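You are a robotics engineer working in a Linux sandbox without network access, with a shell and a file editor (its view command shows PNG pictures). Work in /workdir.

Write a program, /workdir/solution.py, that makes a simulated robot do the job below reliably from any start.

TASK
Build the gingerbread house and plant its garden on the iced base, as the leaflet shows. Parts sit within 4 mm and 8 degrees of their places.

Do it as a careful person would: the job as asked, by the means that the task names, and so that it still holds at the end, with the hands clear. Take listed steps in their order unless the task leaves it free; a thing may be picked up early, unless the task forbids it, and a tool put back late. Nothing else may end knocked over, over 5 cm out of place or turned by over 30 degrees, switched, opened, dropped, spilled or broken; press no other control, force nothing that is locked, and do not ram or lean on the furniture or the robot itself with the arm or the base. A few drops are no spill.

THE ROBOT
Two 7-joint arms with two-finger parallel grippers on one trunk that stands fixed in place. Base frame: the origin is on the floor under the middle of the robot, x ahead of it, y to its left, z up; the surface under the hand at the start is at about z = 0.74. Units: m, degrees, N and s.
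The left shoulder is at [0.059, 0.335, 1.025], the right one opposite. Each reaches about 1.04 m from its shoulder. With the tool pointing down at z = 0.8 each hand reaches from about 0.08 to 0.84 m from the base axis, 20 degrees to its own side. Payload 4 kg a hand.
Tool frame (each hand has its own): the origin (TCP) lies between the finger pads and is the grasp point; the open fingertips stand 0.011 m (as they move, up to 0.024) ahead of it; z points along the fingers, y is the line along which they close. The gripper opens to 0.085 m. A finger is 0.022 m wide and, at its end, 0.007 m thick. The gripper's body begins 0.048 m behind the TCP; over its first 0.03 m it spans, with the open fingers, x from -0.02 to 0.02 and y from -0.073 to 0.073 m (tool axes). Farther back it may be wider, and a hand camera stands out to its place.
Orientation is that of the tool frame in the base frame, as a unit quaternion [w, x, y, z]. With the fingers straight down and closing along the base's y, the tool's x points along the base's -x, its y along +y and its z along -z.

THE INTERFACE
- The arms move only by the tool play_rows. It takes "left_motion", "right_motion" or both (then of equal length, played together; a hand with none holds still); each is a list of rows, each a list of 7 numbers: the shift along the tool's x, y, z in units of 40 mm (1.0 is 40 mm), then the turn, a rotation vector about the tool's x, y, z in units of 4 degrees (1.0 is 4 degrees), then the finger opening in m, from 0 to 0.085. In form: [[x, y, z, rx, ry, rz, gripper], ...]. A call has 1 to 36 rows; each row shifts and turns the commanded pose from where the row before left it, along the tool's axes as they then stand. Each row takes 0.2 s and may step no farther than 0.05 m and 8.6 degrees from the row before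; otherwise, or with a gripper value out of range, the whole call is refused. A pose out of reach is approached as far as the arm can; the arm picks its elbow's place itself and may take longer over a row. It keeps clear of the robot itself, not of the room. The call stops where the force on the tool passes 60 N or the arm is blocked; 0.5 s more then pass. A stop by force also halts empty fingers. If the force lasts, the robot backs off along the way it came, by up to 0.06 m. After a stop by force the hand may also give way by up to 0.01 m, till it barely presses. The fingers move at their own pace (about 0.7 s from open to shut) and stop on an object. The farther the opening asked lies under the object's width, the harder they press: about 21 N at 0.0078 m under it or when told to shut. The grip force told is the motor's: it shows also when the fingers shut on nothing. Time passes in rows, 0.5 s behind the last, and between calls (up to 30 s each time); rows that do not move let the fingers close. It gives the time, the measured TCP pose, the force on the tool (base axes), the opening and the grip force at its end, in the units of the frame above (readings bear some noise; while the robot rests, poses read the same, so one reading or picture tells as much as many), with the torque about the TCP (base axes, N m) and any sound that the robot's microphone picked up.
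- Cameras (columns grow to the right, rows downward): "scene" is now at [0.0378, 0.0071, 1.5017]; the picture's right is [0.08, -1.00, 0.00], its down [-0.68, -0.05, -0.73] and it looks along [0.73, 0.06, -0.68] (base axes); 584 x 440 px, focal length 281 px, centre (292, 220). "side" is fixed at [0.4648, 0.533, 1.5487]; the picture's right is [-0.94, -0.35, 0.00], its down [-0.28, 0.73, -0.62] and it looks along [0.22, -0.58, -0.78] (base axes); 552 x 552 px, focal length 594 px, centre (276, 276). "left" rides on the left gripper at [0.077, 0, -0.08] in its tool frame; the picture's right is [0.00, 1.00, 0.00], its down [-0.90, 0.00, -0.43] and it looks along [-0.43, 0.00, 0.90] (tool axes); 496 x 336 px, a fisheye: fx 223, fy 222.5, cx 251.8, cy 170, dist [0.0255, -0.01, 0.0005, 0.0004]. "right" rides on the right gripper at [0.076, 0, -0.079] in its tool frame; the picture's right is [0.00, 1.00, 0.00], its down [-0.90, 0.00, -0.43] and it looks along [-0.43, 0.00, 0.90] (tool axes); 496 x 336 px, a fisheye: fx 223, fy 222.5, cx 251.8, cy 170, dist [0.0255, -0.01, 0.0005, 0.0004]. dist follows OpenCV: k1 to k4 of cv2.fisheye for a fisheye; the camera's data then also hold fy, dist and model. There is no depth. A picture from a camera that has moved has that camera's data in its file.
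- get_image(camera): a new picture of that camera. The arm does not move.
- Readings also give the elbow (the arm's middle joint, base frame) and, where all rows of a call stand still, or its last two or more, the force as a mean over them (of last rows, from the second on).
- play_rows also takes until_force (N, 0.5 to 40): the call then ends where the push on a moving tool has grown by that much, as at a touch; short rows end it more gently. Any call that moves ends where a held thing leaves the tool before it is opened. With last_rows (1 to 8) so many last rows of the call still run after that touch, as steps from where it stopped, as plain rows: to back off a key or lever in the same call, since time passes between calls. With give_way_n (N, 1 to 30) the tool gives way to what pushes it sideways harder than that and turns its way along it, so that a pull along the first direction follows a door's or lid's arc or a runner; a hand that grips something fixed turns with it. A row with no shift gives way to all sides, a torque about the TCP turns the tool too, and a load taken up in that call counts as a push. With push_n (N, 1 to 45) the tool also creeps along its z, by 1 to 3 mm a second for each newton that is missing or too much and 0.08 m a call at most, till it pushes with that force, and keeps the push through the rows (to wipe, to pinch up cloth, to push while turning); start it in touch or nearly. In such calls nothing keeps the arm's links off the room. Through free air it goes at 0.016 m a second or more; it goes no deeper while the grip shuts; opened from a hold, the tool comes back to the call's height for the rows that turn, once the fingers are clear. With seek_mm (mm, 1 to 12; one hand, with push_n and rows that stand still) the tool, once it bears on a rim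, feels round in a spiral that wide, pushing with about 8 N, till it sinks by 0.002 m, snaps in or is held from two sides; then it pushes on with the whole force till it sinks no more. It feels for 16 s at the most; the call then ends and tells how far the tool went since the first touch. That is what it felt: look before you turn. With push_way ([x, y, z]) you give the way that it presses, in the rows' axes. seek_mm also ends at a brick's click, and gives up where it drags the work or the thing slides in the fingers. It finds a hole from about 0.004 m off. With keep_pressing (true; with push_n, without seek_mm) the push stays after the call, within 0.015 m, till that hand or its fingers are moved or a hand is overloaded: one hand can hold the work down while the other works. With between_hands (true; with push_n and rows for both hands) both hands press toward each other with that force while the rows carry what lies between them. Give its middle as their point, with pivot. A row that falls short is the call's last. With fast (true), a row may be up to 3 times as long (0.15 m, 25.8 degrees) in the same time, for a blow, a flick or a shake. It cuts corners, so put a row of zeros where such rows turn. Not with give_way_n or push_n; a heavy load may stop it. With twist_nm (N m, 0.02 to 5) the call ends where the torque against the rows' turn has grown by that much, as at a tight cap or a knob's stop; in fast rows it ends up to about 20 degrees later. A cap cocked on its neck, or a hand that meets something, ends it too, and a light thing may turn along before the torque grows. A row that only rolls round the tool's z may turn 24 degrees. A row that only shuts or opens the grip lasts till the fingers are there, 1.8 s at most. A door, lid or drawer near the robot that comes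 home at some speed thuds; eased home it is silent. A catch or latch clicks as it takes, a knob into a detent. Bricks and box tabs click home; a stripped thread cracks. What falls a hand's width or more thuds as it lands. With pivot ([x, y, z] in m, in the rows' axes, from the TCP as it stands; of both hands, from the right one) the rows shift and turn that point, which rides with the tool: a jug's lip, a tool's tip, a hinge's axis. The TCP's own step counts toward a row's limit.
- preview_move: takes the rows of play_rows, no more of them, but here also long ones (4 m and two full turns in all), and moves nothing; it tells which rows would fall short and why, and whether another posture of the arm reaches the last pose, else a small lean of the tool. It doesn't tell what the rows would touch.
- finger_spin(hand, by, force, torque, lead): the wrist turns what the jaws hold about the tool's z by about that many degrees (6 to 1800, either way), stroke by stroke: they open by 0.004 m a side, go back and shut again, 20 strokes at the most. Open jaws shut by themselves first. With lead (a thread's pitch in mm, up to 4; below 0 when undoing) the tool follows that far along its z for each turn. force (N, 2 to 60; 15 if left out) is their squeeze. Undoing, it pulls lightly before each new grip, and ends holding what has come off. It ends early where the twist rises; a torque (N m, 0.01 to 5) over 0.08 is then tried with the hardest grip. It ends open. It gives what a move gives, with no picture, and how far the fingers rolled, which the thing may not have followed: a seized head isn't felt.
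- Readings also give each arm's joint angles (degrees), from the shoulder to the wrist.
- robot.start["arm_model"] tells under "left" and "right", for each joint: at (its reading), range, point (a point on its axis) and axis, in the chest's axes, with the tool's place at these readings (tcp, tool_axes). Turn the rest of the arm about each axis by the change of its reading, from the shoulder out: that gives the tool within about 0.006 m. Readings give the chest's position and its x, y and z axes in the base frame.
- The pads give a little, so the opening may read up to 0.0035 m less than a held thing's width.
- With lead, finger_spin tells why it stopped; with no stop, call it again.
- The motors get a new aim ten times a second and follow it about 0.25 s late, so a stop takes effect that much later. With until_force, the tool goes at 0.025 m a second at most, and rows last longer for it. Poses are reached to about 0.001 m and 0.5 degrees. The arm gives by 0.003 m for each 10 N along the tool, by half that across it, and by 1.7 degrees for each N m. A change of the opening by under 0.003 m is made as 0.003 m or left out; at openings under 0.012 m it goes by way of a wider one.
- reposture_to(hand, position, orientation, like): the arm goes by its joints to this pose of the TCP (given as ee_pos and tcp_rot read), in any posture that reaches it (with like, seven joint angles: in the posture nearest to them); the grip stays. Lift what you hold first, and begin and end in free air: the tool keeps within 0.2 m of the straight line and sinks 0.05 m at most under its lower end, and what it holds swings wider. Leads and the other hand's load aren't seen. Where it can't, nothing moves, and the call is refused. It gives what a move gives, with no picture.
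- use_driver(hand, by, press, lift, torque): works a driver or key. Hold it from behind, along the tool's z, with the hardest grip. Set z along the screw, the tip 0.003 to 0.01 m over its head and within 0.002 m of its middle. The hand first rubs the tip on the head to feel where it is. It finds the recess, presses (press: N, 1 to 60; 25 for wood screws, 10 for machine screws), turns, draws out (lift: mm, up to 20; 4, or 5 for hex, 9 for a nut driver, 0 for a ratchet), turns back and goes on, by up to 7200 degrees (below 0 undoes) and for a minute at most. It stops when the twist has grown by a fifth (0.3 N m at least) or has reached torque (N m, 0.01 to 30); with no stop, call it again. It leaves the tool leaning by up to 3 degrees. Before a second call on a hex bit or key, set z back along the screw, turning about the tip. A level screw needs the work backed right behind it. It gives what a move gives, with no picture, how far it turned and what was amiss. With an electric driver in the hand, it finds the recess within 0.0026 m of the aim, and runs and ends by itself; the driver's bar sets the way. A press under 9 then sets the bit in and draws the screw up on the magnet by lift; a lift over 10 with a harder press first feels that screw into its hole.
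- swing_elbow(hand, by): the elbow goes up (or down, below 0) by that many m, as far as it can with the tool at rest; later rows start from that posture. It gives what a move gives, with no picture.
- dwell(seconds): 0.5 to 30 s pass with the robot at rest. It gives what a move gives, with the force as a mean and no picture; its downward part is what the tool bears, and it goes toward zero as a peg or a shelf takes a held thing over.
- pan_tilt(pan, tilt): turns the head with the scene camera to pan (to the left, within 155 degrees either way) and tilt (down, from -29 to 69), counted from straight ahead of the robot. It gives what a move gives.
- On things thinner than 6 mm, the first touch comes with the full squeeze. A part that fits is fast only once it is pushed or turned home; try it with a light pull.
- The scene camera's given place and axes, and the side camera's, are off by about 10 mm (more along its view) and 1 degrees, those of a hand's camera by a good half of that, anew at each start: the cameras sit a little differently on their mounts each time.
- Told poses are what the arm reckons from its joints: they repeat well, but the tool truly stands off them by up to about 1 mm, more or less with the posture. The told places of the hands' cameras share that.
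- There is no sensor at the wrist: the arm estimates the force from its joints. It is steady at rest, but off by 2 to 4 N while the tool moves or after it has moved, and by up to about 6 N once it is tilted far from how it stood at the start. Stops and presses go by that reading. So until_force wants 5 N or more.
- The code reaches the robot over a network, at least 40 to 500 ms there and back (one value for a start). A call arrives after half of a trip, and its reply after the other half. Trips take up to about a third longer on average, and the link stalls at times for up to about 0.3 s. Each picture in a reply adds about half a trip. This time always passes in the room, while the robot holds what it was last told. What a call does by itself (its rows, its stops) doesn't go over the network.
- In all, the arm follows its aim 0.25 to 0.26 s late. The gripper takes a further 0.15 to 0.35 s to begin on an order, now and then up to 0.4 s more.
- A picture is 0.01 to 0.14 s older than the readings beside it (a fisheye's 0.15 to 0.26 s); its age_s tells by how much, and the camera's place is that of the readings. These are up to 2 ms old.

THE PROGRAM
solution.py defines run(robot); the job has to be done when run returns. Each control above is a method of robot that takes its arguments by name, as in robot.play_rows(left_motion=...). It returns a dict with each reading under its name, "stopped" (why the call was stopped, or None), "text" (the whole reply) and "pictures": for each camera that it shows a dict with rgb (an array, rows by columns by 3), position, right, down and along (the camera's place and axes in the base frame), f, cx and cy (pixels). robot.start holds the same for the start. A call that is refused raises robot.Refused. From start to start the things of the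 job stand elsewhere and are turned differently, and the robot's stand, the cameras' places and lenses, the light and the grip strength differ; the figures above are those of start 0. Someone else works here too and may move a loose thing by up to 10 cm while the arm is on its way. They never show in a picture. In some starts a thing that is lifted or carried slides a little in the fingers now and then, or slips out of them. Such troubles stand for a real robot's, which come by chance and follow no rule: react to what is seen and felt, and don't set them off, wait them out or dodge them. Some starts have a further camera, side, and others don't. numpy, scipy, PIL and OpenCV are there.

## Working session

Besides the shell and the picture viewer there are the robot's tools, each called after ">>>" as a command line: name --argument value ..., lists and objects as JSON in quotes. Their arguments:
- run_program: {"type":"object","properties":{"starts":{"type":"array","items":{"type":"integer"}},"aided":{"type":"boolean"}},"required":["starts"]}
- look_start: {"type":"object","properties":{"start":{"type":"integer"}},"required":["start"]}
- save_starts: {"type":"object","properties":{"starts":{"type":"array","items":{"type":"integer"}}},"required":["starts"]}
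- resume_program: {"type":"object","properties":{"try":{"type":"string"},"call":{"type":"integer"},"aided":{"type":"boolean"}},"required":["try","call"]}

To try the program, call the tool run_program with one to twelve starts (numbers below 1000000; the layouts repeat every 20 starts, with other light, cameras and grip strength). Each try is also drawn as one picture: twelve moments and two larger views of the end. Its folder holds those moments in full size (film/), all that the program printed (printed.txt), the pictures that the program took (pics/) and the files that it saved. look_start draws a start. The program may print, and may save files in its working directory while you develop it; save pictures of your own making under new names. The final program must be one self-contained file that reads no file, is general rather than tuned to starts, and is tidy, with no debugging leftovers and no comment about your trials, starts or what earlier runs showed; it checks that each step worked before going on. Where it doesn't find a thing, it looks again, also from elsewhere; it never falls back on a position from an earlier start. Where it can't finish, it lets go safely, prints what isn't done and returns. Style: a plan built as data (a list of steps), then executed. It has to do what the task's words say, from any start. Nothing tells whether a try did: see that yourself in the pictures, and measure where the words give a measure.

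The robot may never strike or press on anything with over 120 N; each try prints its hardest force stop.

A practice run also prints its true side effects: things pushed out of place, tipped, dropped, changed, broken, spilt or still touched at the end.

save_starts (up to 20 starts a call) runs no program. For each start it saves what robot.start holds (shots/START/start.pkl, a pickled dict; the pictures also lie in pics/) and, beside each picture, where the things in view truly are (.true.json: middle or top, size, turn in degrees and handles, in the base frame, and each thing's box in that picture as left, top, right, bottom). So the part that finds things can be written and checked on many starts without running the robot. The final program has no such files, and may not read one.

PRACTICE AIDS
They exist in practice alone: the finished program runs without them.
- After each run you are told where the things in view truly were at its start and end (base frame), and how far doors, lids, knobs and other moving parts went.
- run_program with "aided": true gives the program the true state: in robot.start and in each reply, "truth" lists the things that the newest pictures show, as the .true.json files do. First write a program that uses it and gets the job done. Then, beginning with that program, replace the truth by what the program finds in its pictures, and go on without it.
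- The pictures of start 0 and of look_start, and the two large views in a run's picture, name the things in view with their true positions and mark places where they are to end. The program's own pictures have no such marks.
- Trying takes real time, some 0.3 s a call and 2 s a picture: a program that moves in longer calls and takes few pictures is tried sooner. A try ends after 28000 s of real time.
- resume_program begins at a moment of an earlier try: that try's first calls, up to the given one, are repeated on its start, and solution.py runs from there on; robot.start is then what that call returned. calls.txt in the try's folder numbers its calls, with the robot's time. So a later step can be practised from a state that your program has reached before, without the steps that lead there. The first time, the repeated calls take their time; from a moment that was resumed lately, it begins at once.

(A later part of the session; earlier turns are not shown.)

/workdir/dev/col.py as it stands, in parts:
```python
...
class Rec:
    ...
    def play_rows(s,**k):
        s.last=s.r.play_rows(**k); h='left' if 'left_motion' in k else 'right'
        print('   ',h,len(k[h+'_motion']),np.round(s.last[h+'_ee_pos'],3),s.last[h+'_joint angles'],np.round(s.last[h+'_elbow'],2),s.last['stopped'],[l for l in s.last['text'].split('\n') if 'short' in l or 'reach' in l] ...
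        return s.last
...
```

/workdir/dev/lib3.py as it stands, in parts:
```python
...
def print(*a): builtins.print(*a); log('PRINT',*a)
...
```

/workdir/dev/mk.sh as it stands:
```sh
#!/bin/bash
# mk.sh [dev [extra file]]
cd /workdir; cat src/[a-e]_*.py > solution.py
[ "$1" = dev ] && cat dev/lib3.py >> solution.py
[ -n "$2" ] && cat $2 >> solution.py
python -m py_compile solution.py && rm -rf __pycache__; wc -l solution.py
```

```bash
cd /workdir && cat dev/lib3.py dev/inj5.py dev/inj6.py
```

```text
# ======== dev hooks
import builtins,pickle,sys,time,traceback
LOG=open('log.txt','w'); SHOTS=[]; STATE=dict(t=0,truth=None,step='',n=0)
np.set_printoptions(precision=1,suppress=True,linewidth=200,floatmode='fixed')
def log(*a): builtins.print(*a,file=LOG,flush=True)
def print(*a): builtins.print(*a); log('PRINT',*a)
def _things():
    t=STATE['truth']; return (t['things'] if isinstance(t,dict) else t) or []
CZ=dict(wall=25,gable=44.25,roof=11.5,stick=0,tree=16,lollipop=16,toadstool=7)
def terr(kind,pose):
    c=carry(pose,np.array([0,0,CZ[kind.name]*MM])); L=[x for x in _things() if kind.name in x['name']]
    if not L: return ''
    x=min(L,key=lambda x:np.linalg.norm(x['centre']-c)); return 'err%s tilt%s'%(pose[:3,:3].T@(c-x['centre'])*1000,x.get('tilt',''))
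class Rec:
    def __init__(s,r): s.r=r; s.start=r.start; s.Refused=r.Refused
    def __getattr__(s,n):
        def call(**k):
            r=getattr(s.r,n)(**k); STATE['n']+=1; STATE['t']=r.get('time',0)
            if n=='get_image':
                STATE['truth']=r.get('truth'); c=k['camera']; p=dict(r['pictures'][c]); p['png']=cv2.imencode('.png',p.pop('rgb'))[1]
                p.update(cam=c,truth=r.get('truth'),step=STATE['step'],n=STATE['n']); SHOTS.append(p)
            if n=='play_rows' and r['stopped']:
                h='left' if 'left_motion' in k else 'right'; log('      stop',h,r['stopped'][:70],np.round(r[h+'_ft_force'],1))
            return r
        return call
_look=Arm.look
def look(s):
    v=_look(s); SHOTS[-1].update(tool=s.tool,w=s.width,mount=s.mount,white=s.white,base=s.base,who=sys._getframe(1).f_code.co_name); v.idx=len(SHOTS)-1; return v
Arm.look=look
_fit=fit; FITS=[]
def fit(views,kind,guess,*a,**k):
    f=_fit(views,kind,guess,*a,**k); who=sys._getframe(1).f_code.co_name
    if who in ('best_fit','<listcomp>','fit_toppled'): return f
    if who in ('fit_level','fit_askew'): FITS.append(f)
    else: log('    fit',who,kind.name,[v.idx for v in views],f.change,'%.2f/%d'%(f.share,f.points),terr(kind,f.pose))
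    return f
_bf=best_fit
def best_fit(views,kind,guess,*a):
    f=_bf(views,kind,guess,*a); who=sys._getframe(1).f_code.co_name
    if who in ('fit_level','fit_askew'): FITS.append(f)
    else: log('    fit',who,kind.name,[v.idx for v in views],untwist(between(guess,f.pose)),'%.2f/%d'%(f.share,f.points),terr(kind,f.pose))
    return f
_fp=find_parts
def find_parts(views,kind,*a,**k):
    FITS.clear(); P=_fp(views,kind,*a,**k); log('    parts',kind.name,[v.idx for v in views],[tuple((p.pose[:3,3]*1000).round(1).tolist())+(round(heading(p.pose),1),) for p in P],'shares',sorted([round(float(f.share),2) for f in FITS])[::-1][:6]); return P
_es=end_shift
def end_shift(v,kind,pose,o):
    r=_es(v,kind,pose,o); log('    end_shift',v.idx,'%.1f'%r,terr(kind,pose)); return r
def wrap(cls,name,show):
    f=getattr(cls,name)
    def g(s,*a,**k):
        r=f(s,*a,**k); log('   ',name,'#%d'%STATE['n'],show(s,r,*a,**k)); return r
    setattr(cls,name,g)
wrap(Arm,'lower',lambda s,r,pose,*a,**k:'%s %s sq %.1f'%((s.tool-pose)[:3,3]*1000,bool(s.stopped),s.squeeze))
wrap(Arm,'grip',lambda s,r,g:'%s w %.1f sq %.1f'%(r,s.width*1000,s.squeeze))
def _step(name,action):
    def f(job,*a):
        STATE['step']=name; log('==',name,'#%d t=%.0f'%(STATE['n'],STATE['t']))
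        try: action(job,*a)
        except Exception: log(traceback.format_exc()); raise
        if 'measure' in name:
            arm=job.use(a[0]); log('   mount',untwist(arm.mount),'base',untwist(shift(-.653,.01,-.764)@arm.base).round(2).tolist(),arm.white.round(2).tolist())
    return f
PLAN=[(n,_step(n,a),*d) for n,a,*d in PLAN]
_run=run
def run(robot):
    try: _run(Rec(robot))
    except Exception: log(traceback.format_exc()); raise
    finally:
        log('end t=%.0f calls %d shots %d'%(STATE['t'],STATE['n'],len(SHOTS)))
        for i in range(0,len(SHOTS),80): pickle.dump(SHOTS[i:i+80],open('shots%d.pkl'%(i//80),'wb'))


# ======== injection: the fingers open somewhere on the way with a roof; then look round and go on by the truth
import os
_rng=np.random.default_rng(int.from_bytes(os.urandom(4),'little')); _play=Arm.play; _D=dict(armed=False,n={})
_seat=Job.seat
def seat(s,arm,kind,place,wary):
    k=_D['n'].get(STATE['step'],0)
    if kind.name in DROP_KINDS and k<DROPS: _D['n'][STATE['step']]=k+1; _D['armed']=True; _D['row']=int(_rng.integers(*((6,18) if kind.name=='lollipop' else (5,11))))
    try: return _seat(s,arm,kind,place,wary)
    finally: _D['armed']=False
Job.seat=seat
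def play(s,rows,**k):
    if _D['armed'] and s.holding:
        r=_D['row']; _D['row']-=len(rows)
        if r<len(rows):
            _D['armed']=False; rows=[list(x) for x in rows[:r+3]]
            for x in rows[r:]: x[6]=s.opening+0.012
            try: _play(s,rows+[[0]*6+[s.opening+0.012]]*2,**k)
            finally: log('    INJECT drop near',(between(s.base,s.tool)[:3,3]*1000).round(0))
            s.holding=None; s.aim=s.tool; raise Dropped('x')
    return _play(s,rows,**k)
Arm.play=play
DROP_KINDS=('tree','lollipop','toadstool'); DROPS=1
def lenient(a):
    def f(job,*d):
        try: a(job,*d)
        except Trouble as e: print('FAILED',STATE['step'],e); job.give_up()
    return f
PLAN=[(p[0],lenient(p[1]),*p[2:]) for p in PLAN]
def tinfo(p):
    return '%s %s'%(p.middle*1000, ('yaw %.0f tilt %.0f'%p.kind.toppled.lie(p.pose)[1:]) if p.kind.toppled else '')+terr(p.kind,p.pose)
wrap(Job,'aim_at_piece',lambda s,r,arm,p:r)
_find=Job.find
def find(s,*a):
    P=_find(s,*a)
    if sys._getframe(1).f_code.co_name=='take' and any(p.lying for p in P) or not P: log('    found',*[tinfo(p)+' %.2f'%p.share for p in P])
    return P
Job.find=find


# ======== the stick is set several times; then dropped several times
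import os
_rng=np.random.default_rng(int.from_bytes(os.urandom(4),'little')); _play=Arm.play; _D=dict(armed=False,left=0)
_seat=Job.seat
def seat(s,arm,kind,place,wary):
    if kind.name=='stick' and _D['left']: _D['left']-=1; _D['armed']=True; _D['k']=_D.get('k',0)+1; _D['row']=8 if _D['k']==2 else 10 if _D['k']==1 else int(_rng.integers(7,20))
    try: return _seat(s,arm,kind,place,wary)
    finally: _D['armed']=False
Job.seat=seat
def play(s,rows,**k):
    if _D['armed'] and s.holding:
        r=_D['row']; _D['row']-=len(rows)
        if r<len(rows):
            _D['armed']=False; rows=[list(x) for x in rows[:r+3]]
            for x in rows[r:]: x[6]=s.opening+0.012
            try: _play(s,rows+[[0]*6+[s.opening+0.012]]*2,**k)
            finally: log('    INJECT drop near',(between(s.base,s.tool)[:3,3]*1000).round(0))
            s.holding=None; s.aim=s.tool; raise Dropped('x')
    return _play(s,rows,**k)
Arm.play=play
def report(job):
    log('TRUE',[(x['name'][-5:],(np.array(x['centre'])*1000).round().astype(int).tolist(),x['yaw'],x['tilt']) for x in _things() if 'stick' in x['name'] or 'roof' in x['name']])
_take=Job.take
def take(s,arm,part,facing):
    r=_take(s,arm,part,facing)
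    if part.kind is STICK:
        report(s)
        if r and not hasattr(s,'cradle'): s.cradle=arm.aim@np.linalg.inv(arm.holding.hold); s.cradle=shift(*s.cradle[:3,3])@turn(z=heading(s.cradle)); s.cr_tool=arm.aim
    return r
Job.take=take
def back_to_cradle(job,drops):
    report(job); arm=job.use('right'); placed=job.built.pop(); part=Part(STICK,arm.base@placed.pose,astray=True)
    tool=part.pose@STICK_PINCH.hold; arm.opening=0.016
    arm.travel(raised(tool,0.03),0.9); arm.settle(raised(tool,0.03)); arm.lower(raised(tool,0.002),step=0.002)
    assert arm.grip(STICK_PINCH)
    arm.move(raised(arm.aim,0.03),step=0.006); arm.taken_at=job.cr_tool@shift(z=-0.006); arm.put_back()
    job.waiting.append(Part(STICK,job.cradle)); _D['left']=drops
_S=PLAN[12]
PLAN=PLAN[:13]+[x for d in DROP_SEQ for x in (('back',_step('back',back_to_cradle),d),_S)]+[('end',report)] if (DROP_SEQ:=(1,1,1,1,1,1)) else 0
wrap(Job,'aim_at_stick',lambda s,r,arm,p:(arm.name,p.pinches[-1].along,p.pinches[-1].lean,round(tilt(p.pose)),round(heading(p.pose))))
STICK_PINCH=replace(STICK.grasp,back=21.5,let_go=3)
```

```bash
cd /workdir && cp -r src dev/src_v6 && dev/mk.sh dev
```

```text
1418 solution.py
```

>>> run_program --starts '[150,151,152,153,154]'

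```text
start 150: the program ran to its end; ended at 1112 s after 781 calls; force stops 0; side effects: none; picture: runs/054_start150/film.png
truly, at the start (base frame, m): gingerbread wall middle [0.723, 0.235, 0.773], turned -90.0 degrees; gingerbread gable middle [0.793, 0.235, 0.792], turned -90.0 degrees; gingerbread roof middle [0.648, 0.235, 0.759], turned 0.0 degrees; gingerbread wall middle [0.723, -0.255, 0.773], turned -90.0 degrees; gingerbread gable middle [0.793, -0.255, 0.792], turned -90.0 degrees; gingerbread roof middle [0.648, -0.255, 0.759], turned 0.0 degrees; peppermint stick middle [0.799, -0.01, 0.764], turned 0.0 degrees; sugar tree middle [0.568, 0.155, 0.78], turned -90.0 degrees; sugar tree middle [0.568, 0.251, 0.78], turned -90.0 degrees; sugar tree middle [0.568, -0.25, 0.78], turned -90.0 degrees; orange lollipop middle [0.568, 0.203, 0.78], turned -90.0 degrees; orange lollipop middle [0.568, -0.31, 0.78], turned -90.0 degrees; red toadstool middle [0.568, 0.299, 0.771], turned -90.0 degrees; red toadstool middle [0.568, -0.19, 0.771], turned -90.0 degrees; iced base middle [0.653, -0.01, 0.759], turned -90.0 degrees; green work board middle [0.683, -0.01, 0.752], turned -90.0 degrees
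truly, at the end (base frame, m): gingerbread wall middle [0.652, 0.03, 0.789], turned 180.0 degrees; gingerbread gable middle [0.613, -0.01, 0.808], turned -90.0 degrees; gingerbread roof middle [0.652, 0.025, 0.842], turned 90.0 degrees; gingerbread wall middle [0.653, -0.05, 0.789], turned 0.0 degrees; gingerbread gable middle [0.693, -0.01, 0.808], turned -90.0 degrees; gingerbread roof middle [0.653, -0.045, 0.842], turned -90.0 degrees; peppermint stick middle [0.653, -0.01, 0.858], turned -90.0 degrees; sugar tree middle [0.652, -0.107, 0.78], turned -90.0 degrees; sugar tree middle [0.712, 0.087, 0.78], turned -82.0 degrees; sugar tree middle [0.713, -0.108, 0.78], turned -98.0 degrees; orange lollipop middle [0.574, 0.02, 0.78], turned -180.0 degrees; orange lollipop middle [0.575, -0.04, 0.78], turned 0.0 degrees; red toadstool middle [0.632, 0.087, 0.771], turned -90.0 degrees; red toadstool middle [0.583, -0.101, 0.771], turned -96.0 degrees
The house is built and the garden planted.

start 151: the program ran to its end; ended at 1117 s after 798 calls; force stops 0; side effects: none; picture: runs/054_start151/film.png
truly, at the start (base frame, m): gingerbread wall middle [0.723, 0.235, 0.773], turned -90.0 degrees; gingerbread gable middle [0.793, 0.235, 0.792], turned -90.0 degrees; gingerbread roof middle [0.648, 0.235, 0.759], turned 0.0 degrees; gingerbread wall middle [0.723, -0.255, 0.773], turned -90.0 degrees; gingerbread gable middle [0.793, -0.255, 0.792], turned -90.0 degrees; gingerbread roof middle [0.648, -0.255, 0.759], turned 0.0 degrees; peppermint stick middle [0.799, -0.01, 0.764], turned 0.0 degrees; sugar tree middle [0.568, 0.155, 0.78], turned -90.0 degrees; sugar tree middle [0.568, 0.251, 0.78], turned -90.0 degrees; sugar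 tree middle [0.568, -0.25, 0.78], turned -90.0 degrees; orange lollipop middle [0.568, 0.203, 0.78], turned -90.0 degrees; orange lollipop middle [0.568, -0.31, 0.78], turned -90.0 degrees; red toadstool middle [0.568, 0.299, 0.771], turned -90.0 degrees; red toadstool middle [0.568, -0.19, 0.771], turned -90.0 degrees; iced base middle [0.653, -0.01, 0.759], turned -90.0 degrees; green work board middle [0.683, -0.01, 0.752], turned -90.0 degrees
truly, at the end (base frame, m): gingerbread wall middle [0.653, 0.03, 0.789], turned -180.0 degrees; gingerbread gable middle [0.612, -0.01, 0.808], turned -90.0 degrees; gingerbread roof middle [0.653, 0.025, 0.842], turned 90.0 degrees; gingerbread wall middle [0.653, -0.05, 0.789], turned 0.0 degrees; gingerbread gable middle [0.694, -0.01, 0.808], turned -90.0 degrees; gingerbread roof middle [0.652, -0.045, 0.842], turned -90.0 degrees; peppermint stick middle [0.652, -0.01, 0.858], turned -90.0 degrees; sugar tree middle [0.652, -0.107, 0.78], turned -82.0 degrees; sugar tree middle [0.713, 0.086, 0.78], turned -82.0 degrees; sugar tree middle [0.713, -0.107, 0.78], turned -90.0 degrees; orange lollipop middle [0.574, 0.019, 0.78], turned 180.0 degrees; orange lollipop middle [0.575, -0.04, 0.78], turned 0.0 degrees; red toadstool middle [0.632, 0.086, 0.771], turned -90.0 degrees; red toadstool middle [0.582, -0.101, 0.771], turned -90.0 degrees
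The house is built and the garden planted.

start 152: the program ran to its end; ended at 1290 s after 809 calls; force stops 0; side effects: none; picture: runs/054_start152/film.png
truly, at the start (base frame, m): gingerbread wall middle [0.723, 0.235, 0.773], turned -90.0 degrees; gingerbread gable middle [0.793, 0.235, 0.792], turned -90.0 degrees; gingerbread roof middle [0.648, 0.235, 0.759], turned 0.0 degrees; gingerbread wall middle [0.723, -0.255, 0.773], turned -90.0 degrees; gingerbread gable middle [0.793, -0.255, 0.792], turned -90.0 degrees; gingerbread roof middle [0.648, -0.255, 0.759], turned 0.0 degrees; peppermint stick middle [0.799, -0.01, 0.764], turned 0.0 degrees; sugar tree middle [0.568, 0.155, 0.78], turned -90.0 degrees; sugar tree middle [0.568, 0.251, 0.78], turned -90.0 degrees; sugar tree middle [0.568, -0.25, 0.78], turned -90.0 degrees; orange lollipop middle [0.568, 0.203, 0.78], turned -90.0 degrees; orange lollipop middle [0.568, -0.31, 0.78], turned -90.0 degrees; red toadstool middle [0.568, 0.299, 0.771], turned -90.0 degrees; red toadstool middle [0.568, -0.19, 0.771], turned -90.0 degrees; iced base middle [0.653, -0.01, 0.759], turned -90.0 degrees; green work board middle [0.683, -0.01, 0.752], turned -90.0 degrees
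truly, at the end (base frame, m): gingerbread wall middle [0.653, 0.03, 0.789], turned 180.0 degrees; gingerbread gable middle [0.613, -0.01, 0.808], turned -90.0 degrees; gingerbread roof middle [0.653, 0.025, 0.842], turned 89.0 degrees; gingerbread wall middle [0.653, -0.05, 0.789], turned -1.0 degrees; gingerbread gable middle [0.693, -0.011, 0.808], turned -90.0 degrees; gingerbread roof middle [0.654, -0.045, 0.842], turned -91.0 degrees; peppermint stick middle [0.654, -0.01, 0.859], turned -91.0 degrees; sugar tree middle [0.653, -0.107, 0.78], turned -90.0 degrees; sugar tree middle [0.712, 0.087, 0.78], turned -90.0 degrees; sugar tree middle [0.713, -0.108, 0.78], turned -84.0 degrees; orange lollipop middle [0.575, 0.019, 0.78], turned 180.0 degrees; orange lollipop middle [0.574, -0.04, 0.78], turned 0.0 degrees; red toadstool middle [0.633, 0.086, 0.771], turned -90.0 degrees; red toadstool middle [0.583, -0.1, 0.771], turned -90.0 degrees
The house is built and the garden planted.

start 153: the program ran to its end; ended at 1476 s after 801 calls; force stops 0; side effects: none; picture: runs/054_start153/film.png
truly, at the start (base frame, m): gingerbread wall middle [0.723, 0.235, 0.773], turned -90.0 degrees; gingerbread gable middle [0.793, 0.235, 0.792], turned -90.0 degrees; gingerbread roof middle [0.648, 0.235, 0.759], turned 0.0 degrees; gingerbread wall middle [0.723, -0.255, 0.773], turned -90.0 degrees; gingerbread gable middle [0.793, -0.255, 0.792], turned -90.0 degrees; gingerbread roof middle [0.648, -0.255, 0.759], turned 0.0 degrees; peppermint stick middle [0.799, -0.01, 0.764], turned 0.0 degrees; sugar tree middle [0.568, 0.155, 0.78], turned -90.0 degrees; sugar tree middle [0.568, 0.251, 0.78], turned -90.0 degrees; sugar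 tree middle [0.568, -0.25, 0.78], turned -90.0 degrees; orange lollipop middle [0.568, 0.203, 0.78], turned -90.0 degrees; orange lollipop middle [0.568, -0.31, 0.78], turned -90.0 degrees; red toadstool middle [0.568, 0.299, 0.771], turned -90.0 degrees; red toadstool middle [0.568, -0.19, 0.771], turned -90.0 degrees; iced base middle [0.653, -0.01, 0.759], turned -90.0 degrees; green work board middle [0.683, -0.01, 0.752], turned -90.0 degrees
truly, at the end (base frame, m): gingerbread wall middle [0.653, 0.03, 0.789], turned 180.0 degrees; gingerbread gable middle [0.613, -0.009, 0.808], turned -90.0 degrees; gingerbread roof middle [0.653, 0.026, 0.842], turned 89.0 degrees; gingerbread wall middle [0.653, -0.05, 0.789], turned 0.0 degrees; gingerbread gable middle [0.693, -0.01, 0.808], turned -90.0 degrees; gingerbread roof middle [0.654, -0.044, 0.842], turned -91.0 degrees; peppermint stick middle [0.655, -0.009, 0.859], turned -91.0 degrees; sugar tree middle [0.653, -0.107, 0.78], turned -81.0 degrees; sugar tree middle [0.712, 0.087, 0.78], turned -90.0 degrees; sugar tree middle [0.713, -0.106, 0.78], turned -97.0 degrees; orange lollipop middle [0.575, 0.019, 0.78], turned 180.0 degrees; orange lollipop middle [0.575, -0.04, 0.78], turned 0.0 degrees; red toadstool middle [0.632, 0.087, 0.771], turned -90.0 degrees; red toadstool middle [0.583, -0.1, 0.771], turned -90.0 degrees
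The house is built and the garden planted.

start 154: the program ran to its end; ended at 477 s after 384 calls; force stops 0; side effects: house gable0 broken; picture: runs/054_start154/film.png
truly, at the start (base frame, m): gingerbread wall middle [0.723, 0.235, 0.773], turned -90.0 degrees; gingerbread gable middle [0.793, 0.235, 0.792], turned -90.0 degrees; gingerbread roof middle [0.648, 0.235, 0.759], turned 0.0 degrees; gingerbread wall middle [0.723, -0.255, 0.773], turned -90.0 degrees; gingerbread gable middle [0.793, -0.255, 0.792], turned -90.0 degrees; gingerbread roof middle [0.648, -0.255, 0.759], turned 0.0 degrees; peppermint stick middle [0.799, -0.01, 0.764], turned 0.0 degrees; sugar tree middle [0.568, 0.155, 0.78], turned -90.0 degrees; sugar tree middle [0.568, 0.251, 0.78], turned -90.0 degrees; sugar tree middle [0.568, -0.25, 0.78], turned -90.0 degrees; orange lollipop middle [0.568, 0.203, 0.78], turned -90.0 degrees; orange lollipop middle [0.568, -0.31, 0.78], turned -90.0 degrees; red toadstool middle [0.568, 0.299, 0.771], turned -90.0 degrees; red toadstool middle [0.568, -0.19, 0.771], turned -90.0 degrees; iced base middle [0.653, -0.01, 0.759], turned -90.0 degrees; green work board middle [0.683, -0.01, 0.752], turned -90.0 degrees
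truly, at the end (base frame, m): gingerbread wall middle [0.653, 0.03, 0.789], turned 180.0 degrees; gingerbread gable middle [-11.306, -8.095, -59.956], turned -90.0 degrees; gingerbread roof middle [0.648, 0.235, 0.759], turned 0.0 degrees; gingerbread wall middle [0.653, -0.05, 0.789], turned -1.0 degrees; gingerbread gable middle [0.693, -0.011, 0.808], turned -90.0 degrees; gingerbread roof middle [0.648, -0.255, 0.759], turned 0.0 degrees; peppermint stick middle [0.799, -0.01, 0.764], turned 0.0 degrees; sugar tree middle [0.568, 0.155, 0.78], turned -90.0 degrees; sugar tree middle [0.568, 0.251, 0.78], turned -90.0 degrees; sugar tree middle [0.568, -0.25, 0.78], turned -90.0 degrees; orange lollipop middle [0.568, 0.203, 0.78], turned -90.0 degrees; orange lollipop middle [0.568, -0.31, 0.78], turned -90.0 degrees; red toadstool middle [0.568, 0.299, 0.771], turned -90.0 degrees; red toadstool middle [0.568, -0.19, 0.771], turned -90.0 degrees
Stopped at 'front gable': no gable is to be found within the left arm's reach. Not done: front gable; left roof; right roof; peppermint stick on the ridge; first tree; second tree; third tree; right lollipop; left lollipop; left toadstool; right toadstool; check the whole; take the hands away.
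```

```bash
cd /workdir && sed -n '/== left wall/,$p' runs/054_start154/log.txt | cut -c1-170 | head -90
```

```text
== left wall #100 t=0
    parts wall [31, 32] [(723.4, 235.2, 747.8, 90.0)] shares [0.89, 0.89, 0.24, 0.14, 0.08, 0.03]
    lower #114 [-0.2 -0.4  0.4] False sq 0.0
    fit reach_round wall [33] [-0.4  0.1  0.1 -0.1  0.0  0.1] 0.79/270 
    fit reach_round wall [31, 32, 33] [-0.2  0.1  0.1 -0.2 -0.0 -0.0] 0.87/522 
    grip #121 True w 6.0 sq 3.3
    end_shift 34 0.8 
    lower #134 [-0.1 -0.3  1.0] False sq 3.5
    fit measure_placed wall [35, 36] [-0.3 -0.4 -0.5 -0.8  0.2 -0.1] 0.96/226 
== right wall #144 t=0
    parts wall [37, 38] [(723.5, -255.6, 747.7, 89.9)] shares [0.81, 0.8, 0.27, 0.19, 0.18, 0.06]
    lower #161 [-0.3 -0.6  0.1] False sq 0.1
    fit reach_round wall [39] [-0.2  0.2  0.1  0.6 -0.1  0.0] 0.69/242 
    fit reach_round wall [37, 38, 39] [ 0.1  0.1  0.1 -0.1  0.1  0.0] 0.76/409 
    grip #174 True w 6.0 sq 3.9
    end_shift 40 1.3 
    lower #187 [-0.5  0.6  0.4] False sq 3.9
    fit measure_placed wall [41, 42] [ 0.2  1.2 -1.0  0.9 -0.2  0.0] 0.90/263 
== back gable #197 t=0
    parts gable [43, 44] [(793.3, -254.9, 748.7, 90.1)] shares [0.81, 0.8, 0.38, 0.21, 0.19, 0.01]
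    lower #213 [ 0.6 -0.3 -0.4] False sq 0.1
    fit reach_round gable [45] [-0.1 -0.1 -0.3 -0.2  0.1 -0.0] 0.90/146 
    fit reach_round gable [43, 44, 45] [ 0.2 -0.0  0.1 -0.1  0.3 -0.0] 0.85/355 
    grip #229 True w 6.0 sq 3.2
    end_shift 46 3.2 
    lower #237 [-0.1 -0.1  2.0] False sq 3.4
    fit measure_placed gable [47, 48] [ 1.0 -0.4 -1.1 -0.6 -0.1 -0.2] 0.87/204 
== front gable #246 t=0
    parts gable [49, 50] [(793.6, 234.4, 747.9, 89.8)] shares [0.92, 0.91, 0.38, 0.01, 0.0]
    lower #263 [-0.2 -0.0  0.5] False sq 0.1
    fit reach_round gable [51] [-0.0  0.4 -0.0 -0.3 -0.1  0.1] 0.90/177 
    fit reach_round gable [49, 50, 51] [-0.1  0.3 -0.0 -0.3 -0.1  0.1] 0.91/397 
    grip #315 False w 5.3 sq 0.0
    parts gable [52, 53] [] shares [0.36, 0.26, 0.26, 0.13, 0.01]
    parts gable [54, 55, 56, 57] [] shares [0.21, 0.2, 0.18, 0.04]
    parts gable [58, 59, 60, 61, 62] [] shares [0.08, 0.06, 0.03]
    parts gable [63, 64, 65, 66] [] shares [0.29, 0.26, 0.23, 0.08, 0.07]
    parts gable [67, 68, 69, 70, 71] [] shares [0.18, 0.02, 0.0]
Traceback (most recent call last):
  File "solution.py", line 1406, in f
    try: action(job,*a)
         ~~~~~~^^^^^^^^
  File "solution.py", line 1257, in set_part
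    arm, part = self.choose(hand, kind)
                ~~~~~~~~~~~^^^^^^^^^^^^
  File "solution.py", line 1039, in choose
    raise Trouble(f"no {kind.name} is to be found within the {hand} arm's reach")
<run_path>.Trouble: no gable is to be found within the left arm's reach

PRINT Stopped at 'front gable': no gable is to be found within the left arm's reach. Not done: front gable; left roof; right roof; peppermint stick on the ridge; first tr
end t=476 calls 384 shots 72
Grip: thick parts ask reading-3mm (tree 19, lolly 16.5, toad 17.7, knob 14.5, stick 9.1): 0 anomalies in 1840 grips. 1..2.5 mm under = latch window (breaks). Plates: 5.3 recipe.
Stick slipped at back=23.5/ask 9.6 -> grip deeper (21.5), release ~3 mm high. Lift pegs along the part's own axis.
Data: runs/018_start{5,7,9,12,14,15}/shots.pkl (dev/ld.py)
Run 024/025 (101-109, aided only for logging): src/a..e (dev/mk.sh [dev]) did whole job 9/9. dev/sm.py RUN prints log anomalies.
Run 028 (114-121 natural, aided for logging) 8/8. Run 029 (dev/inj2.py, roof drops injected): level carry -> 15/15 recovered. mk.sh dev EXTRA appends a file.
```

```bash
cd /workdir && ls runs/054_start154 && sed -n '262,318p' runs/054_start154/calls.txt | cut -c1-220
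```

```text
calls.txt
film
film.png
log.txt
pics
printed.txt
shots0.pkl
solution.py
262 339.4 s play_rows
263 340.4 s dwell
264 341.5 s dwell
265 341.6 s get_image
266 342.8 s play_rows
267 343.9 s dwell
268 344.7 s play_rows
269 345.7 s dwell
270 346.5 s play_rows
271 347.6 s dwell
272 348.3 s play_rows
273 349.4 s dwell
274 350.8 s play_rows
275 352.3 s play_rows
276 353.4 s dwell
277 354.4 s play_rows
278 355.5 s play_rows
279 356.6 s dwell
280 357.8 s play_rows
281 359.1 s play_rows
282 360.2 s dwell
283 361.3 s play_rows
284 362.5 s play_rows
285 363.6 s dwell
286 364.5 s play_rows
287 365.7 s play_rows
288 366.8 s dwell
289 367.7 s play_rows
290 368.9 s play_rows
291 370.0 s dwell
292 371.2 s play_rows
293 372.6 s play_rows
294 373.6 s dwell
295 374.8 s play_rows
296 376.4 s play_rows
297 377.4 s dwell
298 378.6 s play_rows
299 379.8 s play_rows
300 380.8 s dwell
301 382.0 s play_rows
302 383.2 s play_rows
303 384.2 s dwell
304 385.4 s play_rows
305 386.8 s play_rows
306 387.8 s dwell
307 389.0 s play_rows
308 390.0 s play_rows
309 391.0 s dwell
310 392.2 s play_rows
311 393.4 s play_rows
312 394.4 s dwell
313 395.6 s play_rows
314 397.1 s play_rows
315 398.2 s dwell
316 399.2 s play_rows
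317 400.1 s play_rows
318 401.7 s play_rows
```

```bash
cd /workdir && for f in dev/g1.py dev/g2.py dev/e9.py dev/e10.py dev/e11.py; do echo "--- $f"; head -c 1500 $f; done; ls runs | sed 's/_start.*//' | uniq -c | tr '\n' ' '
```

```text
--- dev/g1.py
from ba1 import *
cal={c:np.load(f'cal3_{c}.npy') for c in ('left','right')}
P=[corr(s,cal[s['cam']][:6]) for s in S]
def gam(im,g=0.6):
    return (255*(im/255.)**g).astype(np.uint8)
def ticks(im,res,u0,v0,du=1,dv=-1,step=10):
    im=im.copy();H,W=im.shape[:2]
    for t in range(-200,200,step):
        x=int(round((t-u0)*du/res)); y=int(round((t-v0)*dv/res))
        ov=im.copy()
        if 0<=x<W: cv2.line(ov,(x,0),(x,H),(0,255,255),1); cv2.putText(im,str(t),(x+2,12),0,0.4,(255,255,0),1)
        if 0<=y<H: cv2.line(ov,(0,y),(W,y),(0,255,255),1); cv2.putText(im,str(t),(2,y-2),0,0.4,(255,255,0),1)
        im=cv2.addWeighted(im,0.7,ov,0.3,0)
    return im
if __name__=='__main__':
    res=0.00016
    ims=[]
    for i,x,y in ((25,0.720,0.235),(24,0.720,0.235),(28,0.790,0.235),(27,0.790,0.235)):
        top=0.06 if x<0.75 else 0.095
        im=gam(rectify(P[i],[x,y+0.072,0.748+top],[0,-1,0],[0,0,-1],0.144,top+0.005,res))
        ims.append(ticks(im,res*1000,-72,top*1000))
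    save('a.png',np.vstack([np.hstack(ims[:2]),np.hstack(ims[2:])]))
--- dev/g2.py
from g1 import *
res=0.00016
ims=[]
# garden pieces on plane x=0.568
for i,y in ((30,0.275),(31,0.18)):
    im=gam(rectify(P[i],[0.568,y+0.05,0.818],[0,-1,0],[0,0,-1],0.1,0.075,res)); ims.append(ticks(im,res*1000,-50,70))
im=gam(rectify(P[25],[0.648,0.235+0.03,0.788],[0,-1,0],[0,0,-1],0.06,0.075,res)); ims.append(ticks(im,res*1000,-30,40))
row=[]
for i,z in ((17,0.767),(2,0.767)):
    im=gam(rectify(P[i],[0.653+0.07,-0.01+0.06,z],[-1,0,0],[0,-1,0],0.14,0.12,res/1.1*1.25)); row.append(ticks(im,res/1.1*1250,70,60,-1,-1))
save('a.png',grid([np.hstack(ims),np.hstack(row)],1))
--- dev/e9.py
def things(b):
    t=b.last.get('truth'); t=t['things'] if isinstance(t,dict) else t
    return [x for x in t if 'board' not in x['name'] and 'leaflet' not in x['name']]
MODES={'a':[0.012,0.0055],'b':[0.012,0.005],'c':[0.009,0.005],'d':[0.008,0.0045],'e':[0.012,0.004],'f':[0.007,0.004],'g':[0.0055],'h':[0.005],'i':[0.008,0.0048],'j':[0.010,0.0045],'k':[0.008,0.004],'l':[0.003]}
def job(b):
    def test(h,p,R,y,tag,order):
        travel(b,h,p+Z*0.045-V(0.004,0,0)*(p[0]>0.78),R,y,g=0.028)
        b.go(h,p,R,step=0.01,tag='down'); b.settle(h,p,R)
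        for m in order:
            if m in '0345': 
                b.go(h,p,Rz(float(m))@R); yw=m; continue
            out=[]
            for g in MODES[m]:
                b.grip(h,g); out.append((g,b.last[h+'_grip_width'],b.last[h+'_grip_force']))
            r=b.r.dwell(seconds=0.5); b.last=r
            ok=any(tag in x['name'] and np.linalg.norm(V(*x['centre'])-p)<0.04 for x in things(b))
            print('RES',tag,h,yw,m,out,r[h+'_grip_width'],r[h+'_grip_force'],'ok' if ok else 'BROKEN')
            b.grip(h,0.028)
            if not ok: break
        b.go(h,p+Z*0.045-V(0.004,0,0)*(p[0]>0.78),R)
    park(b,'left'); park(b,'right')
    for h in ('left','right'):
        s=SG[h]; y=-0.01+s*0.245
        test(h,V(0.723,y,0.793),down(90*s),90*s,'wall','0ddddcccc4ddeehhllff0jjkk' if s>0 else '4ddccee5eehhllff0ddddkk')
        R=Rx(-12*s)@down(90*s)
        test(h,V(0.793,y,0.748)+Ry(-3.5)@V(0,0,0.068),Ry(-3.5)@R,90*s,'gable','0dddd--- dev/e10.py
def job(b):
    rng=np.random.default_rng(int(abs(b.last['left_ee_pos'][0])*1e4))
    def g(h,v,tag):
        t=b.last['time']; w=b.last[h+'_grip_width']
        b.last=b.r.play_rows(**{h+'_motion':[[0,0,0,0,0,0,float(v)]]}); b.g[h]=v
        print('G',tag,round(w*1000,1),round(v*1000,2),round(b.last[h+'_grip_width']*1000,1),b.last[h+'_grip_force'],round(b.last['time']-t,1))
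    park(b,'left'); park(b,'right')
    for i in range(90): g('left',rng.uniform(0.002,0.02),'free')
    h='right'; s=-1; y=-0.255; R=Ry(-3.5)@Rx(-12*s)@down(90*s); p=V(0.793,y,0.748)+Ry(-3.5)@V(0,0,0.068)
    travel(b,h,p+Z*0.045-V(0.004,0,0),R,-90,g=0.028); b.go(h,p,R,step=0.01,tag='down'); b.settle(h,p,R)
    for i in range(110):
        g(h,rng.uniform(0.016,0.028),'open')
        if i%2: g(h,rng.uniform(0.008,0.013),'near')
        g(h,rng.uniform(0.0049,0.0057),'shut')
    g(h,0.028,'open')
--- dev/e11.py
def things(b):
    t=b.last.get('truth'); t=t['things'] if isinstance(t,dict) else t
    return [x for x in t if 'board' not in x['name'] and 'leaflet' not in x['name']]
def job(b):
    prev={'t':things(b)}
    def held(h,name,tag):
        p,R=b.pose(h)
        t=[x for x in things(b) if name in x['name']]
        if not t: print('   HELD',name,tag,'none'); return
        x=min(t,key=lambda x:np.linalg.norm(V(*x['centre'])-p))
        print('   HELD',name,h,tag,np.round(R.T@(V(*x['centre'])-p)*1000).tolist(),x['yaw'],x['tilt'],'w',b.last[h+'_grip_width'],'gf',b.last[h+'_grip_force'])
        cur=things(b)
        for y in cur:
            if y is x: continue
            d=min([np.linalg.norm(V(*y['centre'])-V(*o['centre'])) for o in prev['t'] if o['name']==y['name']]+[9])
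            if 8>d>0.0015: print('   MOVED',y['name'],y['centre'],y['yaw'],y['tilt'],'by',round(d,4))
        prev['t']=cur
    def pick(h,p,R,y,op,close,up=0.03,tag=''):
        travel(b,h,p+Z*0.045-V(0.004,0,0)*(p[0]>0.78),R,y,g=op)
        if tag=='roof':
            x=min([x for x in things(b) if 'roof' in x['name']],key=lambda x:np.linalg.norm(V(*x['centre'])-p))
            if np.linalg.norm(V(*x['centre'])[:2]-p[:2])>0.002:
                print('   MOVED roof to',x['centre'],x['yaw']); p=V(*x['centre'][:2],p[2]); R=Rz(x['yaw'])@R; b.go(h,p+Z*0.045,R)
        b.go(h,p,R,step=0.01,tag='down'); b.settle(h,p,R); held(h,tag,'before')
        if close<0.007:
            for k in range(14):
                     1 002       1 003       1 004       1 005       1 006       1 007       6 008       6 009       3 010       3 011       1 012       8 013       6 014       1 015       1 016       1 017       6 018       1 019       1 020       1 021       1 022       3 023       1 024       8 025       3 026       3 027       8 028       4 029       1 030       1 031       1 032       4 033       3 034      10 035       1 036       1 037       1 039       1 042       1 043      11 044       1 045       4 046       1 047       4 048       3 049       3 050       3 051       3 052       3 053       5 054 
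```

```bash
cd /workdir && grep -l RES runs/*/printed.txt; grep -h -B1 BROKEN runs/*/printed.txt | cut -c1-150 | head -50
```

```text
runs/007_start0/printed.txt
```

```bash
cd /workdir && cat runs/*/log.txt 2>/dev/null | awk '/^== /{step=$2" "$3} /lower #/{split($2,a,"#"); last=a[2]} /grip #/{ if (step ~ /wall|gable/) {split($2,b,"#"); print step, b[2]-last, $3, $5, $7}}' > /tmp/pg.txt; wc -l /tmp/pg.txt; python3 - <<'E'
import collections,numpy as np
R=[l.split() for l in open('/tmp/pg.txt')]
for s in sorted({' '.join(r[:2]) for r in R}):
    X=[r for r in R if ' '.join(r[:2])==s]
    print(s,len(X),'calls',sorted(collections.Counter(int(r[2])//3*3 for r in X).items()))
    print('   w',sorted(collections.Counter(r[4] for r in X).items()),'sq',sorted(collections.Counter(round(float(r[5])) for r in X).items()))
E
```

```text
247 /tmp/pg.txt
back gable 68 calls [(6, 5), (9, 10), (12, 27), (15, 14), (18, 4), (21, 5), (24, 1), (27, 2)]
   w [('5.9', 20), ('6.0', 18), ('6.1', 30)] sq [(2, 2), (3, 15), (4, 14), (5, 12), (6, 22), (7, 3)]
front gable 56 calls [(6, 1), (9, 2), (12, 18), (15, 11), (18, 12), (21, 10), (27, 1), (51, 1)]
   w [('5.3', 1), ('5.9', 19), ('6.0', 17), ('6.1', 19)] sq [(0, 1), (2, 3), (3, 6), (4, 15), (5, 18), (6, 8), (7, 5)]
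left wall 64 calls [(6, 19), (9, 12), (12, 28), (15, 1), (18, 4)]
   w [('5.9', 23), ('6.0', 18), ('6.1', 23)] sq [(2, 3), (3, 17), (4, 21), (5, 22), (6, 1)]
right wall 59 calls [(6, 19), (9, 8), (12, 26), (15, 4), (18, 2)]
   w [('5.9', 20), ('6.0', 18), ('6.1', 21)] sq [(2, 1), (3, 7), (4, 19), (5, 15), (6, 17)]
```

```bash
cd /workdir && cut -c1-140 runs/007_start0/printed.txt | head -40; ls runs/008*; grep -c . runs/008*/printed.txt;  grep -v free runs/008_start0/printed.txt | head -30
```

```text
[4.4] travel left [0.723 0.235 0.838] err [0.5 0.6 0.1] rot [ 0.2  0.2 -0.1] F [0.2, -0.9, 0.5] w 0.02 gf 0.0 stop None 
[6.4] down left [0.723 0.235 0.793] err [0.1 0.1 0.3] rot [ 0.2  0.2 -0.1] F [0.7, -1.4, 1.1] w 0.02 gf 0.0 stop None 
[7.7] grip left 0.007 w 0.008 gf 0.0 F [0.6, -1.3, 1.1] pos [0.723, 0.2351, 0.7932]
   RES wall left d -1 w 0.008 0.008 gf 0.0 0.0 ('gingerbread wall', [0.723, 0.235, 0.773], -90.0, 0)
[10.2] grip left 0.02 w 0.02 gf 0.0 F [0.7, -1.3, 1.1] pos [0.723, 0.2351, 0.7932]
[11.6] grip left 0.006 w 0.006 gf 0.6 F [0.6, -1.4, 1.1] pos [0.723, 0.2351, 0.7932]
   RES wall left d 0 w 0.006 0.006 gf 0.6 0.6 ('gingerbread wall', [0.723, 0.235, 0.773], -90.0, 0)
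[14.1] grip left 0.02 w 0.02 gf 0.0 F [0.6, -1.3, 1.1] pos [0.723, 0.2351, 0.7932]
[15.4] grip left 0.0055 w 0.006 gf 0.1 F [0.7, -1.3, 1.1] pos [0.723, 0.2351, 0.7932]
   RES wall left d 0.5 w 0.006 0.006 gf 0.1 0.1 ('gingerbread wall', [0.723, 0.235, 0.773], -90.0, 0)
[18.1] grip left 0.02 w 0.02 gf 0.1 F [0.6, -1.3, 1.1] pos [0.723, 0.2351, 0.7932]
[19.4] grip left 0.005 w 0.006 gf 3.5 F [0.6, -1.3, 1.2] pos [0.723, 0.2351, 0.7932]
   RES wall left d 1 w 0.006 0.006 gf 3.5 3.6 ('gingerbread wall', [0.723, 0.235, 0.773], -90.0, 0)
[21.9] grip left 0.02 w 0.02 gf 0.1 F [0.6, -1.3, 1.0] pos [0.723, 0.2351, 0.7932]
[23.2] grip left 0.004 w 0.006 gf 4.4 F [0.5, -1.3, 1.2] pos [0.723, 0.2351, 0.7932]
   RES wall left d 2 w 0.006 0.006 gf 4.4 3.4 ('gingerbread wall', [0.723, 0.235, 0.773], -90.0, 0)
[25.7] grip left 0.02 w 0.02 gf 0.0 F [0.6, -1.3, 1.1] pos [0.723, 0.2351, 0.7932]
[27.1] grip left 0.003 w 0.006 gf 8.1 F [0.6, -1.4, 1.1] pos [0.723, 0.2351, 0.7932]
   RES wall left d 3 w 0.006 0.006 gf 8.1 8.5 ('gingerbread wall', [0.723, 0.235, 0.773], -90.0, 0)
[29.6] grip left 0.02 w 0.02 gf 0.1 F [0.6, -1.4, 1.1] pos [0.723, 0.2351, 0.7933]
[30.9] grip left 0.001 w 0.0055 gf 19.3 F [0.6, -1.3, 1.1] pos [0.723, 0.2351, 0.7931]
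   RES wall left d 5 w 0.0055 0.0055 gf 19.3 19.7 ('gingerbread gable', [0.793, 0.235, 0.792], -90.0, 0)
[33.4] grip left 0.02 w 0.02 gf 0.1 F [0.6, -1.3, 1.1] pos [0.7231, 0.2352, 0.7932]
[34.8]  left [0.723 0.235 0.838] err [-0.4  0.3  0.1] rot [ 0.2  0.1 -0.1] F [-0.3, -0.9, 0.1] w 0.02 gf 0.0 stop None 
[38.9] travel left [0.648 0.235 0.824] err [-0.3  0.   0.5] rot [ 0.   0.  -0.1] F [0.9, -1.5, -0.1] w 0.032 gf 0.0 stop None 
[40.9] down left [0.648 0.235 0.779] err [ 0.4  0.9 -0.3] rot [0. 0. 0.] F [0.5, -1.9, 2.4] w 0.032 gf 0.0 stop None 
[42.0] settle left [0.648 0.235 0.779] err [-0.6 -0.5  0.2] rot [0. 0. 0.] F [0.5, -0.3, 1.2] w 0.032 gf 0.2 stop None 
[42.9] settle left [0.648 0.235 0.779] err [ 0.3 -0.4  0.1] rot [-0.1  0.   0. ] F [0.4, -1.3, 1.2] w 0.032 gf 0.1 stop None 
[43.8] settle left [0.648 0.235 0.779] err [ 0.3 -0.3  0.5] rot [-0.1  0.   0. ] F [0.4, -1.3, 1.2] w 0.032 gf 0.1 stop None 
[44.9] grip left 0.018500000000000003 w 0.0187 gf 0.0 F [0.7, -1.5, 1.2] pos [0.6484, 0.2358, 0.7793]
   RES roof left d -1 w 0.0187 0.0187 gf 0.0 0.1 ('gingerbread roof', [0.648, 0.235, 0.759], 0.0, 0)
[47.4] grip left 0.0315 w 0.032 gf 0.1 F [0.7, -1.5, 1.3] pos [0.6484, 0.2358, 0.7793]
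[48.7] grip left 0.0175 w 0.018 gf 0.1 F [0.7, -1.8, 1.3] pos [0.6484, 0.2357, 0.7793]
   RES roof left d 0 w 0.018 0.018 gf 0.1 0.6 ('gingerbread roof', [0.648, 0.235, 0.759], 0.0, 0)
[51.3] grip left 0.0315 w 0.032 gf 0.1 F [0.8, -1.5, 1.3] pos [0.6484, 0.2357, 0.7794]
[52.8] grip left 0.017 w 0.0175 gf 0.7 F [0.8, -1.5, 1.3] pos [0.6484, 0.2357, 0.7794]
   RES roof left d 0.5 w 0.0175 0.0175 gf 0.7 0.7 ('gingerbread roof', [0.648, 0.235, 0.759], 0.0, 0)
[55.5] grip left 0.0315 w 0.0315 gf 0.0 F [0.7, -1.5, 1.3] pos [0.6484, 0.2357, 0.7794]
[56.8] grip left 0.0165 w 0.0175 gf 1.7 F [0.7, -1.4, 1.3] pos [0.6484, 0.2357, 0.7794]
   RES roof left d 1 w 0.0175 0.0175 gf 1.7 1.8 ('gingerbread roof', [0.648, 0.235, 0.759], 0.0, 0)
runs/008_start0:
calls.txt
film.png
printed.txt
shots.pkl
solution.py

runs/008_start1:
calls.txt
film.png
printed.txt
shots.pkl
solution.py

runs/008_start2:
calls.txt
film.png
printed.txt
shots.pkl
solution.py

runs/008_start3:
calls.txt
film.png
printed.txt
shots.pkl
solution.py

runs/008_start4:
calls.txt
film.png
printed.txt
shots.pkl
solution.py

runs/008_start5:
calls.txt
film.png
printed.txt
shots.pkl
solution.py
runs/008_start0/printed.txt:267
runs/008_start1/printed.txt:272
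runs/008_start2/printed.txt:272
runs/008_start3/printed.txt:263
runs/008_start4/printed.txt:265
runs/008_start5/printed.txt:271
[2.0] travel left [0.48 0.36 1.  ] err [ 0.2  0.6 -0.6] rot [-0.1  0.   0. ] F [-1.1, -1.2, 0.4] w 0.0853 gf 0.1 stop None 
[3.9] travel right [ 0.48 -0.36  1.  ] err [-0.7 -0.4  0.2] rot [ 0.1 -0.1  0.1] F [0.0, 1.2, -2.2] w 0.0853 gf 0.1 stop None 
[8.4] travel left [0.723 0.235 0.838] err [0.1 0.5 0.7] rot [-0.  -0.2  0. ] F [-1.1, -0.1, 1.5] w 0.0275 gf 0.1 stop None 
[10.1] down left [0.723 0.235 0.793] err [-0.3  0.6  0.3] rot [-0.  -0.2  0. ] F [-0.5, -0.5, 1.3] w 0.0275 gf 0.0 stop None 
[11.0] settle left [0.723 0.235 0.793] err [ 0.  -0.5  0.2] rot [-0.  -0.2 -0.1] F [-1.5, -0.8, 0.6] w 0.0275 gf 0.0 stop None 
[11.9] settle left [0.723 0.235 0.793] err [ 0.  -0.3  0. ] rot [-0.  -0.2 -0.1] F [-1.5, -0.8, 0.5] w 0.0275 gf 0.1 stop None 
   HELD wall left before [-0.0, 0.0, 20.0] -90.0 0 w 0.0275 gf 0.1
[13.9] grip left 0.003 w 0.0065 gf 20.6 F [-1.6, -0.7, 0.5] pos [0.7229, 0.2347, 0.7928]
   HELD wall left gripped [490.0, -0.0, 20.0] -90.0 0 w 0.0065 gf 20.6
   MOVED gingerbread wall [-10.304, -8.096, -59.975] -90.0 1 by 9
[15.6] lift left [0.723 0.235 0.823] err [ 0.4 -0.1 -0. ] rot [-0.  -0.2  0. ] F [0.3, -0.8, -0.5] w 0.0065 gf 20.3 stop None 
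   HELD wall left lifted [490.0, 1.0, 50.0] -90.0 0 w 0.0065 gf 20.3
[20.0] travel left [0.653 0.03  0.821] err [ 1.  -0.5  0.8] rot [0.1 0.  0.2] F [0.1, 0.0, 0.3] w 0.0065 gf 20.2 stop None 
[20.9] settle left [0.653 0.03  0.821] err [ 0.2  0.2 -0.6] rot [0.1 0.1 0.2] F [0.5, 0.2, 1.2] w 0.0065 gf 20.3 stop None 
   HELD wall left over [-69.0, -286.0, 47.0] -90.0 0 w 0.0065 gf 20.3
[23.4] insert left [0.653 0.03  0.808] err [-0.9  0.4 -1.3] rot [0.1 0.1 0.2] F [0.4, -0.7, 1.3] w 0.0065 gf 20.2 stop None 
   HELD wall left in [-70.0, -286.0, 33.0] -90.0 0 w 0.0065 gf 20.2
[24.7] grip left 0.02 w 0.02 gf 0.0 F [-0.1, 0.1, 1.4] pos [0.6523, 0.0306, 0.8076]
[26.0] leave left [0.653 0.03  0.853] err [-0.2  0.7 -0.5] rot [0.1 0.1 0.2] F [0.0, -0.7, -0.1] w 0.02 gf 0.1 stop None 
   HELD wall left left [-69.0, -286.0, 79.0] -90.0 0 w 0.02 gf 0.1
[29.4] travel left [0.48 0.36 1.  ] err [-0.6  0.1 -0.4] rot [0.  0.  0.1] F [0.1, -0.6, 1.2] w 0.02 gf 0.0 stop None 
[33.9] travel right [ 0.723 -0.255  0.838] err [ 0.2 -0.2  0.6] rot [ 0.1 -0.1 -0. ] F [1.3, 1.0, -1.4] w 0.028 gf 0.0 stop None 
[35.6] down right [ 0.723 -0.255  0.793] err [-0.2 -0.4 -0.6] rot [ 0.2  0.  -0. ] F [-0.3, 2.3, 0.1] w 0.028 gf 0.1 stop None 
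[36.5] settle right [ 0.723 -0.255  0.793] err [-0.1 -0.3 -0.4] rot [ 0.2  0.  -0. ] F [-0.3, 2.3, 0.1] w 0.028 gf 0.0 stop None 
   HELD wall right before [0.0, 0.0, 20.0] -90.0 0 w 0.028 gf 0.0
[38.0] grip right 0.003 w 0.006 gf 6.8 F [-0.4, 2.3, 0.0] pos [0.7229, -0.2553, 0.7927]
   HELD wall right gripped [0.0, 0.0, 20.0] -90.0 0 w 0.006 gf 6.8
[39.7] lift right [ 0.723 -0.255  0.823] err [-0.5  0.  -0.1] rot [0.2 0.  0.2] F [0.2, -0.6, -1.9] w 0.006 gf 7.2 stop None 
   HELD wall right lifted [-0.0, 0.0, 20.0] -90.0 0 w 0.006 gf 7.2
[44.0] travel right [ 0.653 -0.05   0.821] err [ 0.2  0.  -0.1] rot [-0.2  0.  -0.5] F [0.7, 0.3, -3.3] w 0.006 gf 7.7 stop None 
```

```bash
cd /workdir && cat > solution.py <<'E'
import numpy as np
def run(robot):
    def show(tag,r):
        t=r.get('truth'); t=(t['things'] if isinstance(t,dict) else t) or []
        g=[(np.round(x['centre'],4).tolist(),x['yaw'],x['tilt']) for x in t if 'gable' in x['name'] and (x['centre'][1]>0.1 or x['centre'][2]<0)]
        print(tag,r['time'],r['left_ee_pos'],r['left_grip_width'],r['left_grip_force'],r['left_ft_force'],g, 'SOUND' if 'crack' in r['text'] or 'snap' in r['text'] else '')
    show('start',robot.start); print(robot.start['left_tcp_rot'])
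    for a in range(9):
        for o in ((6+(4,6.4,10.4,4.4,5.2,7.3,3.2)[a%7])*0.001,5.3*0.001):
            show('%.1f'%(o*1000),robot.play_rows(left_motion=[[0,0,0,0,0,0,o]]))
        r=robot.dwell(seconds=0.5); print('   ',r['left_grip_width'],r['left_grip_force'])
E
```

```text
(no output)
```

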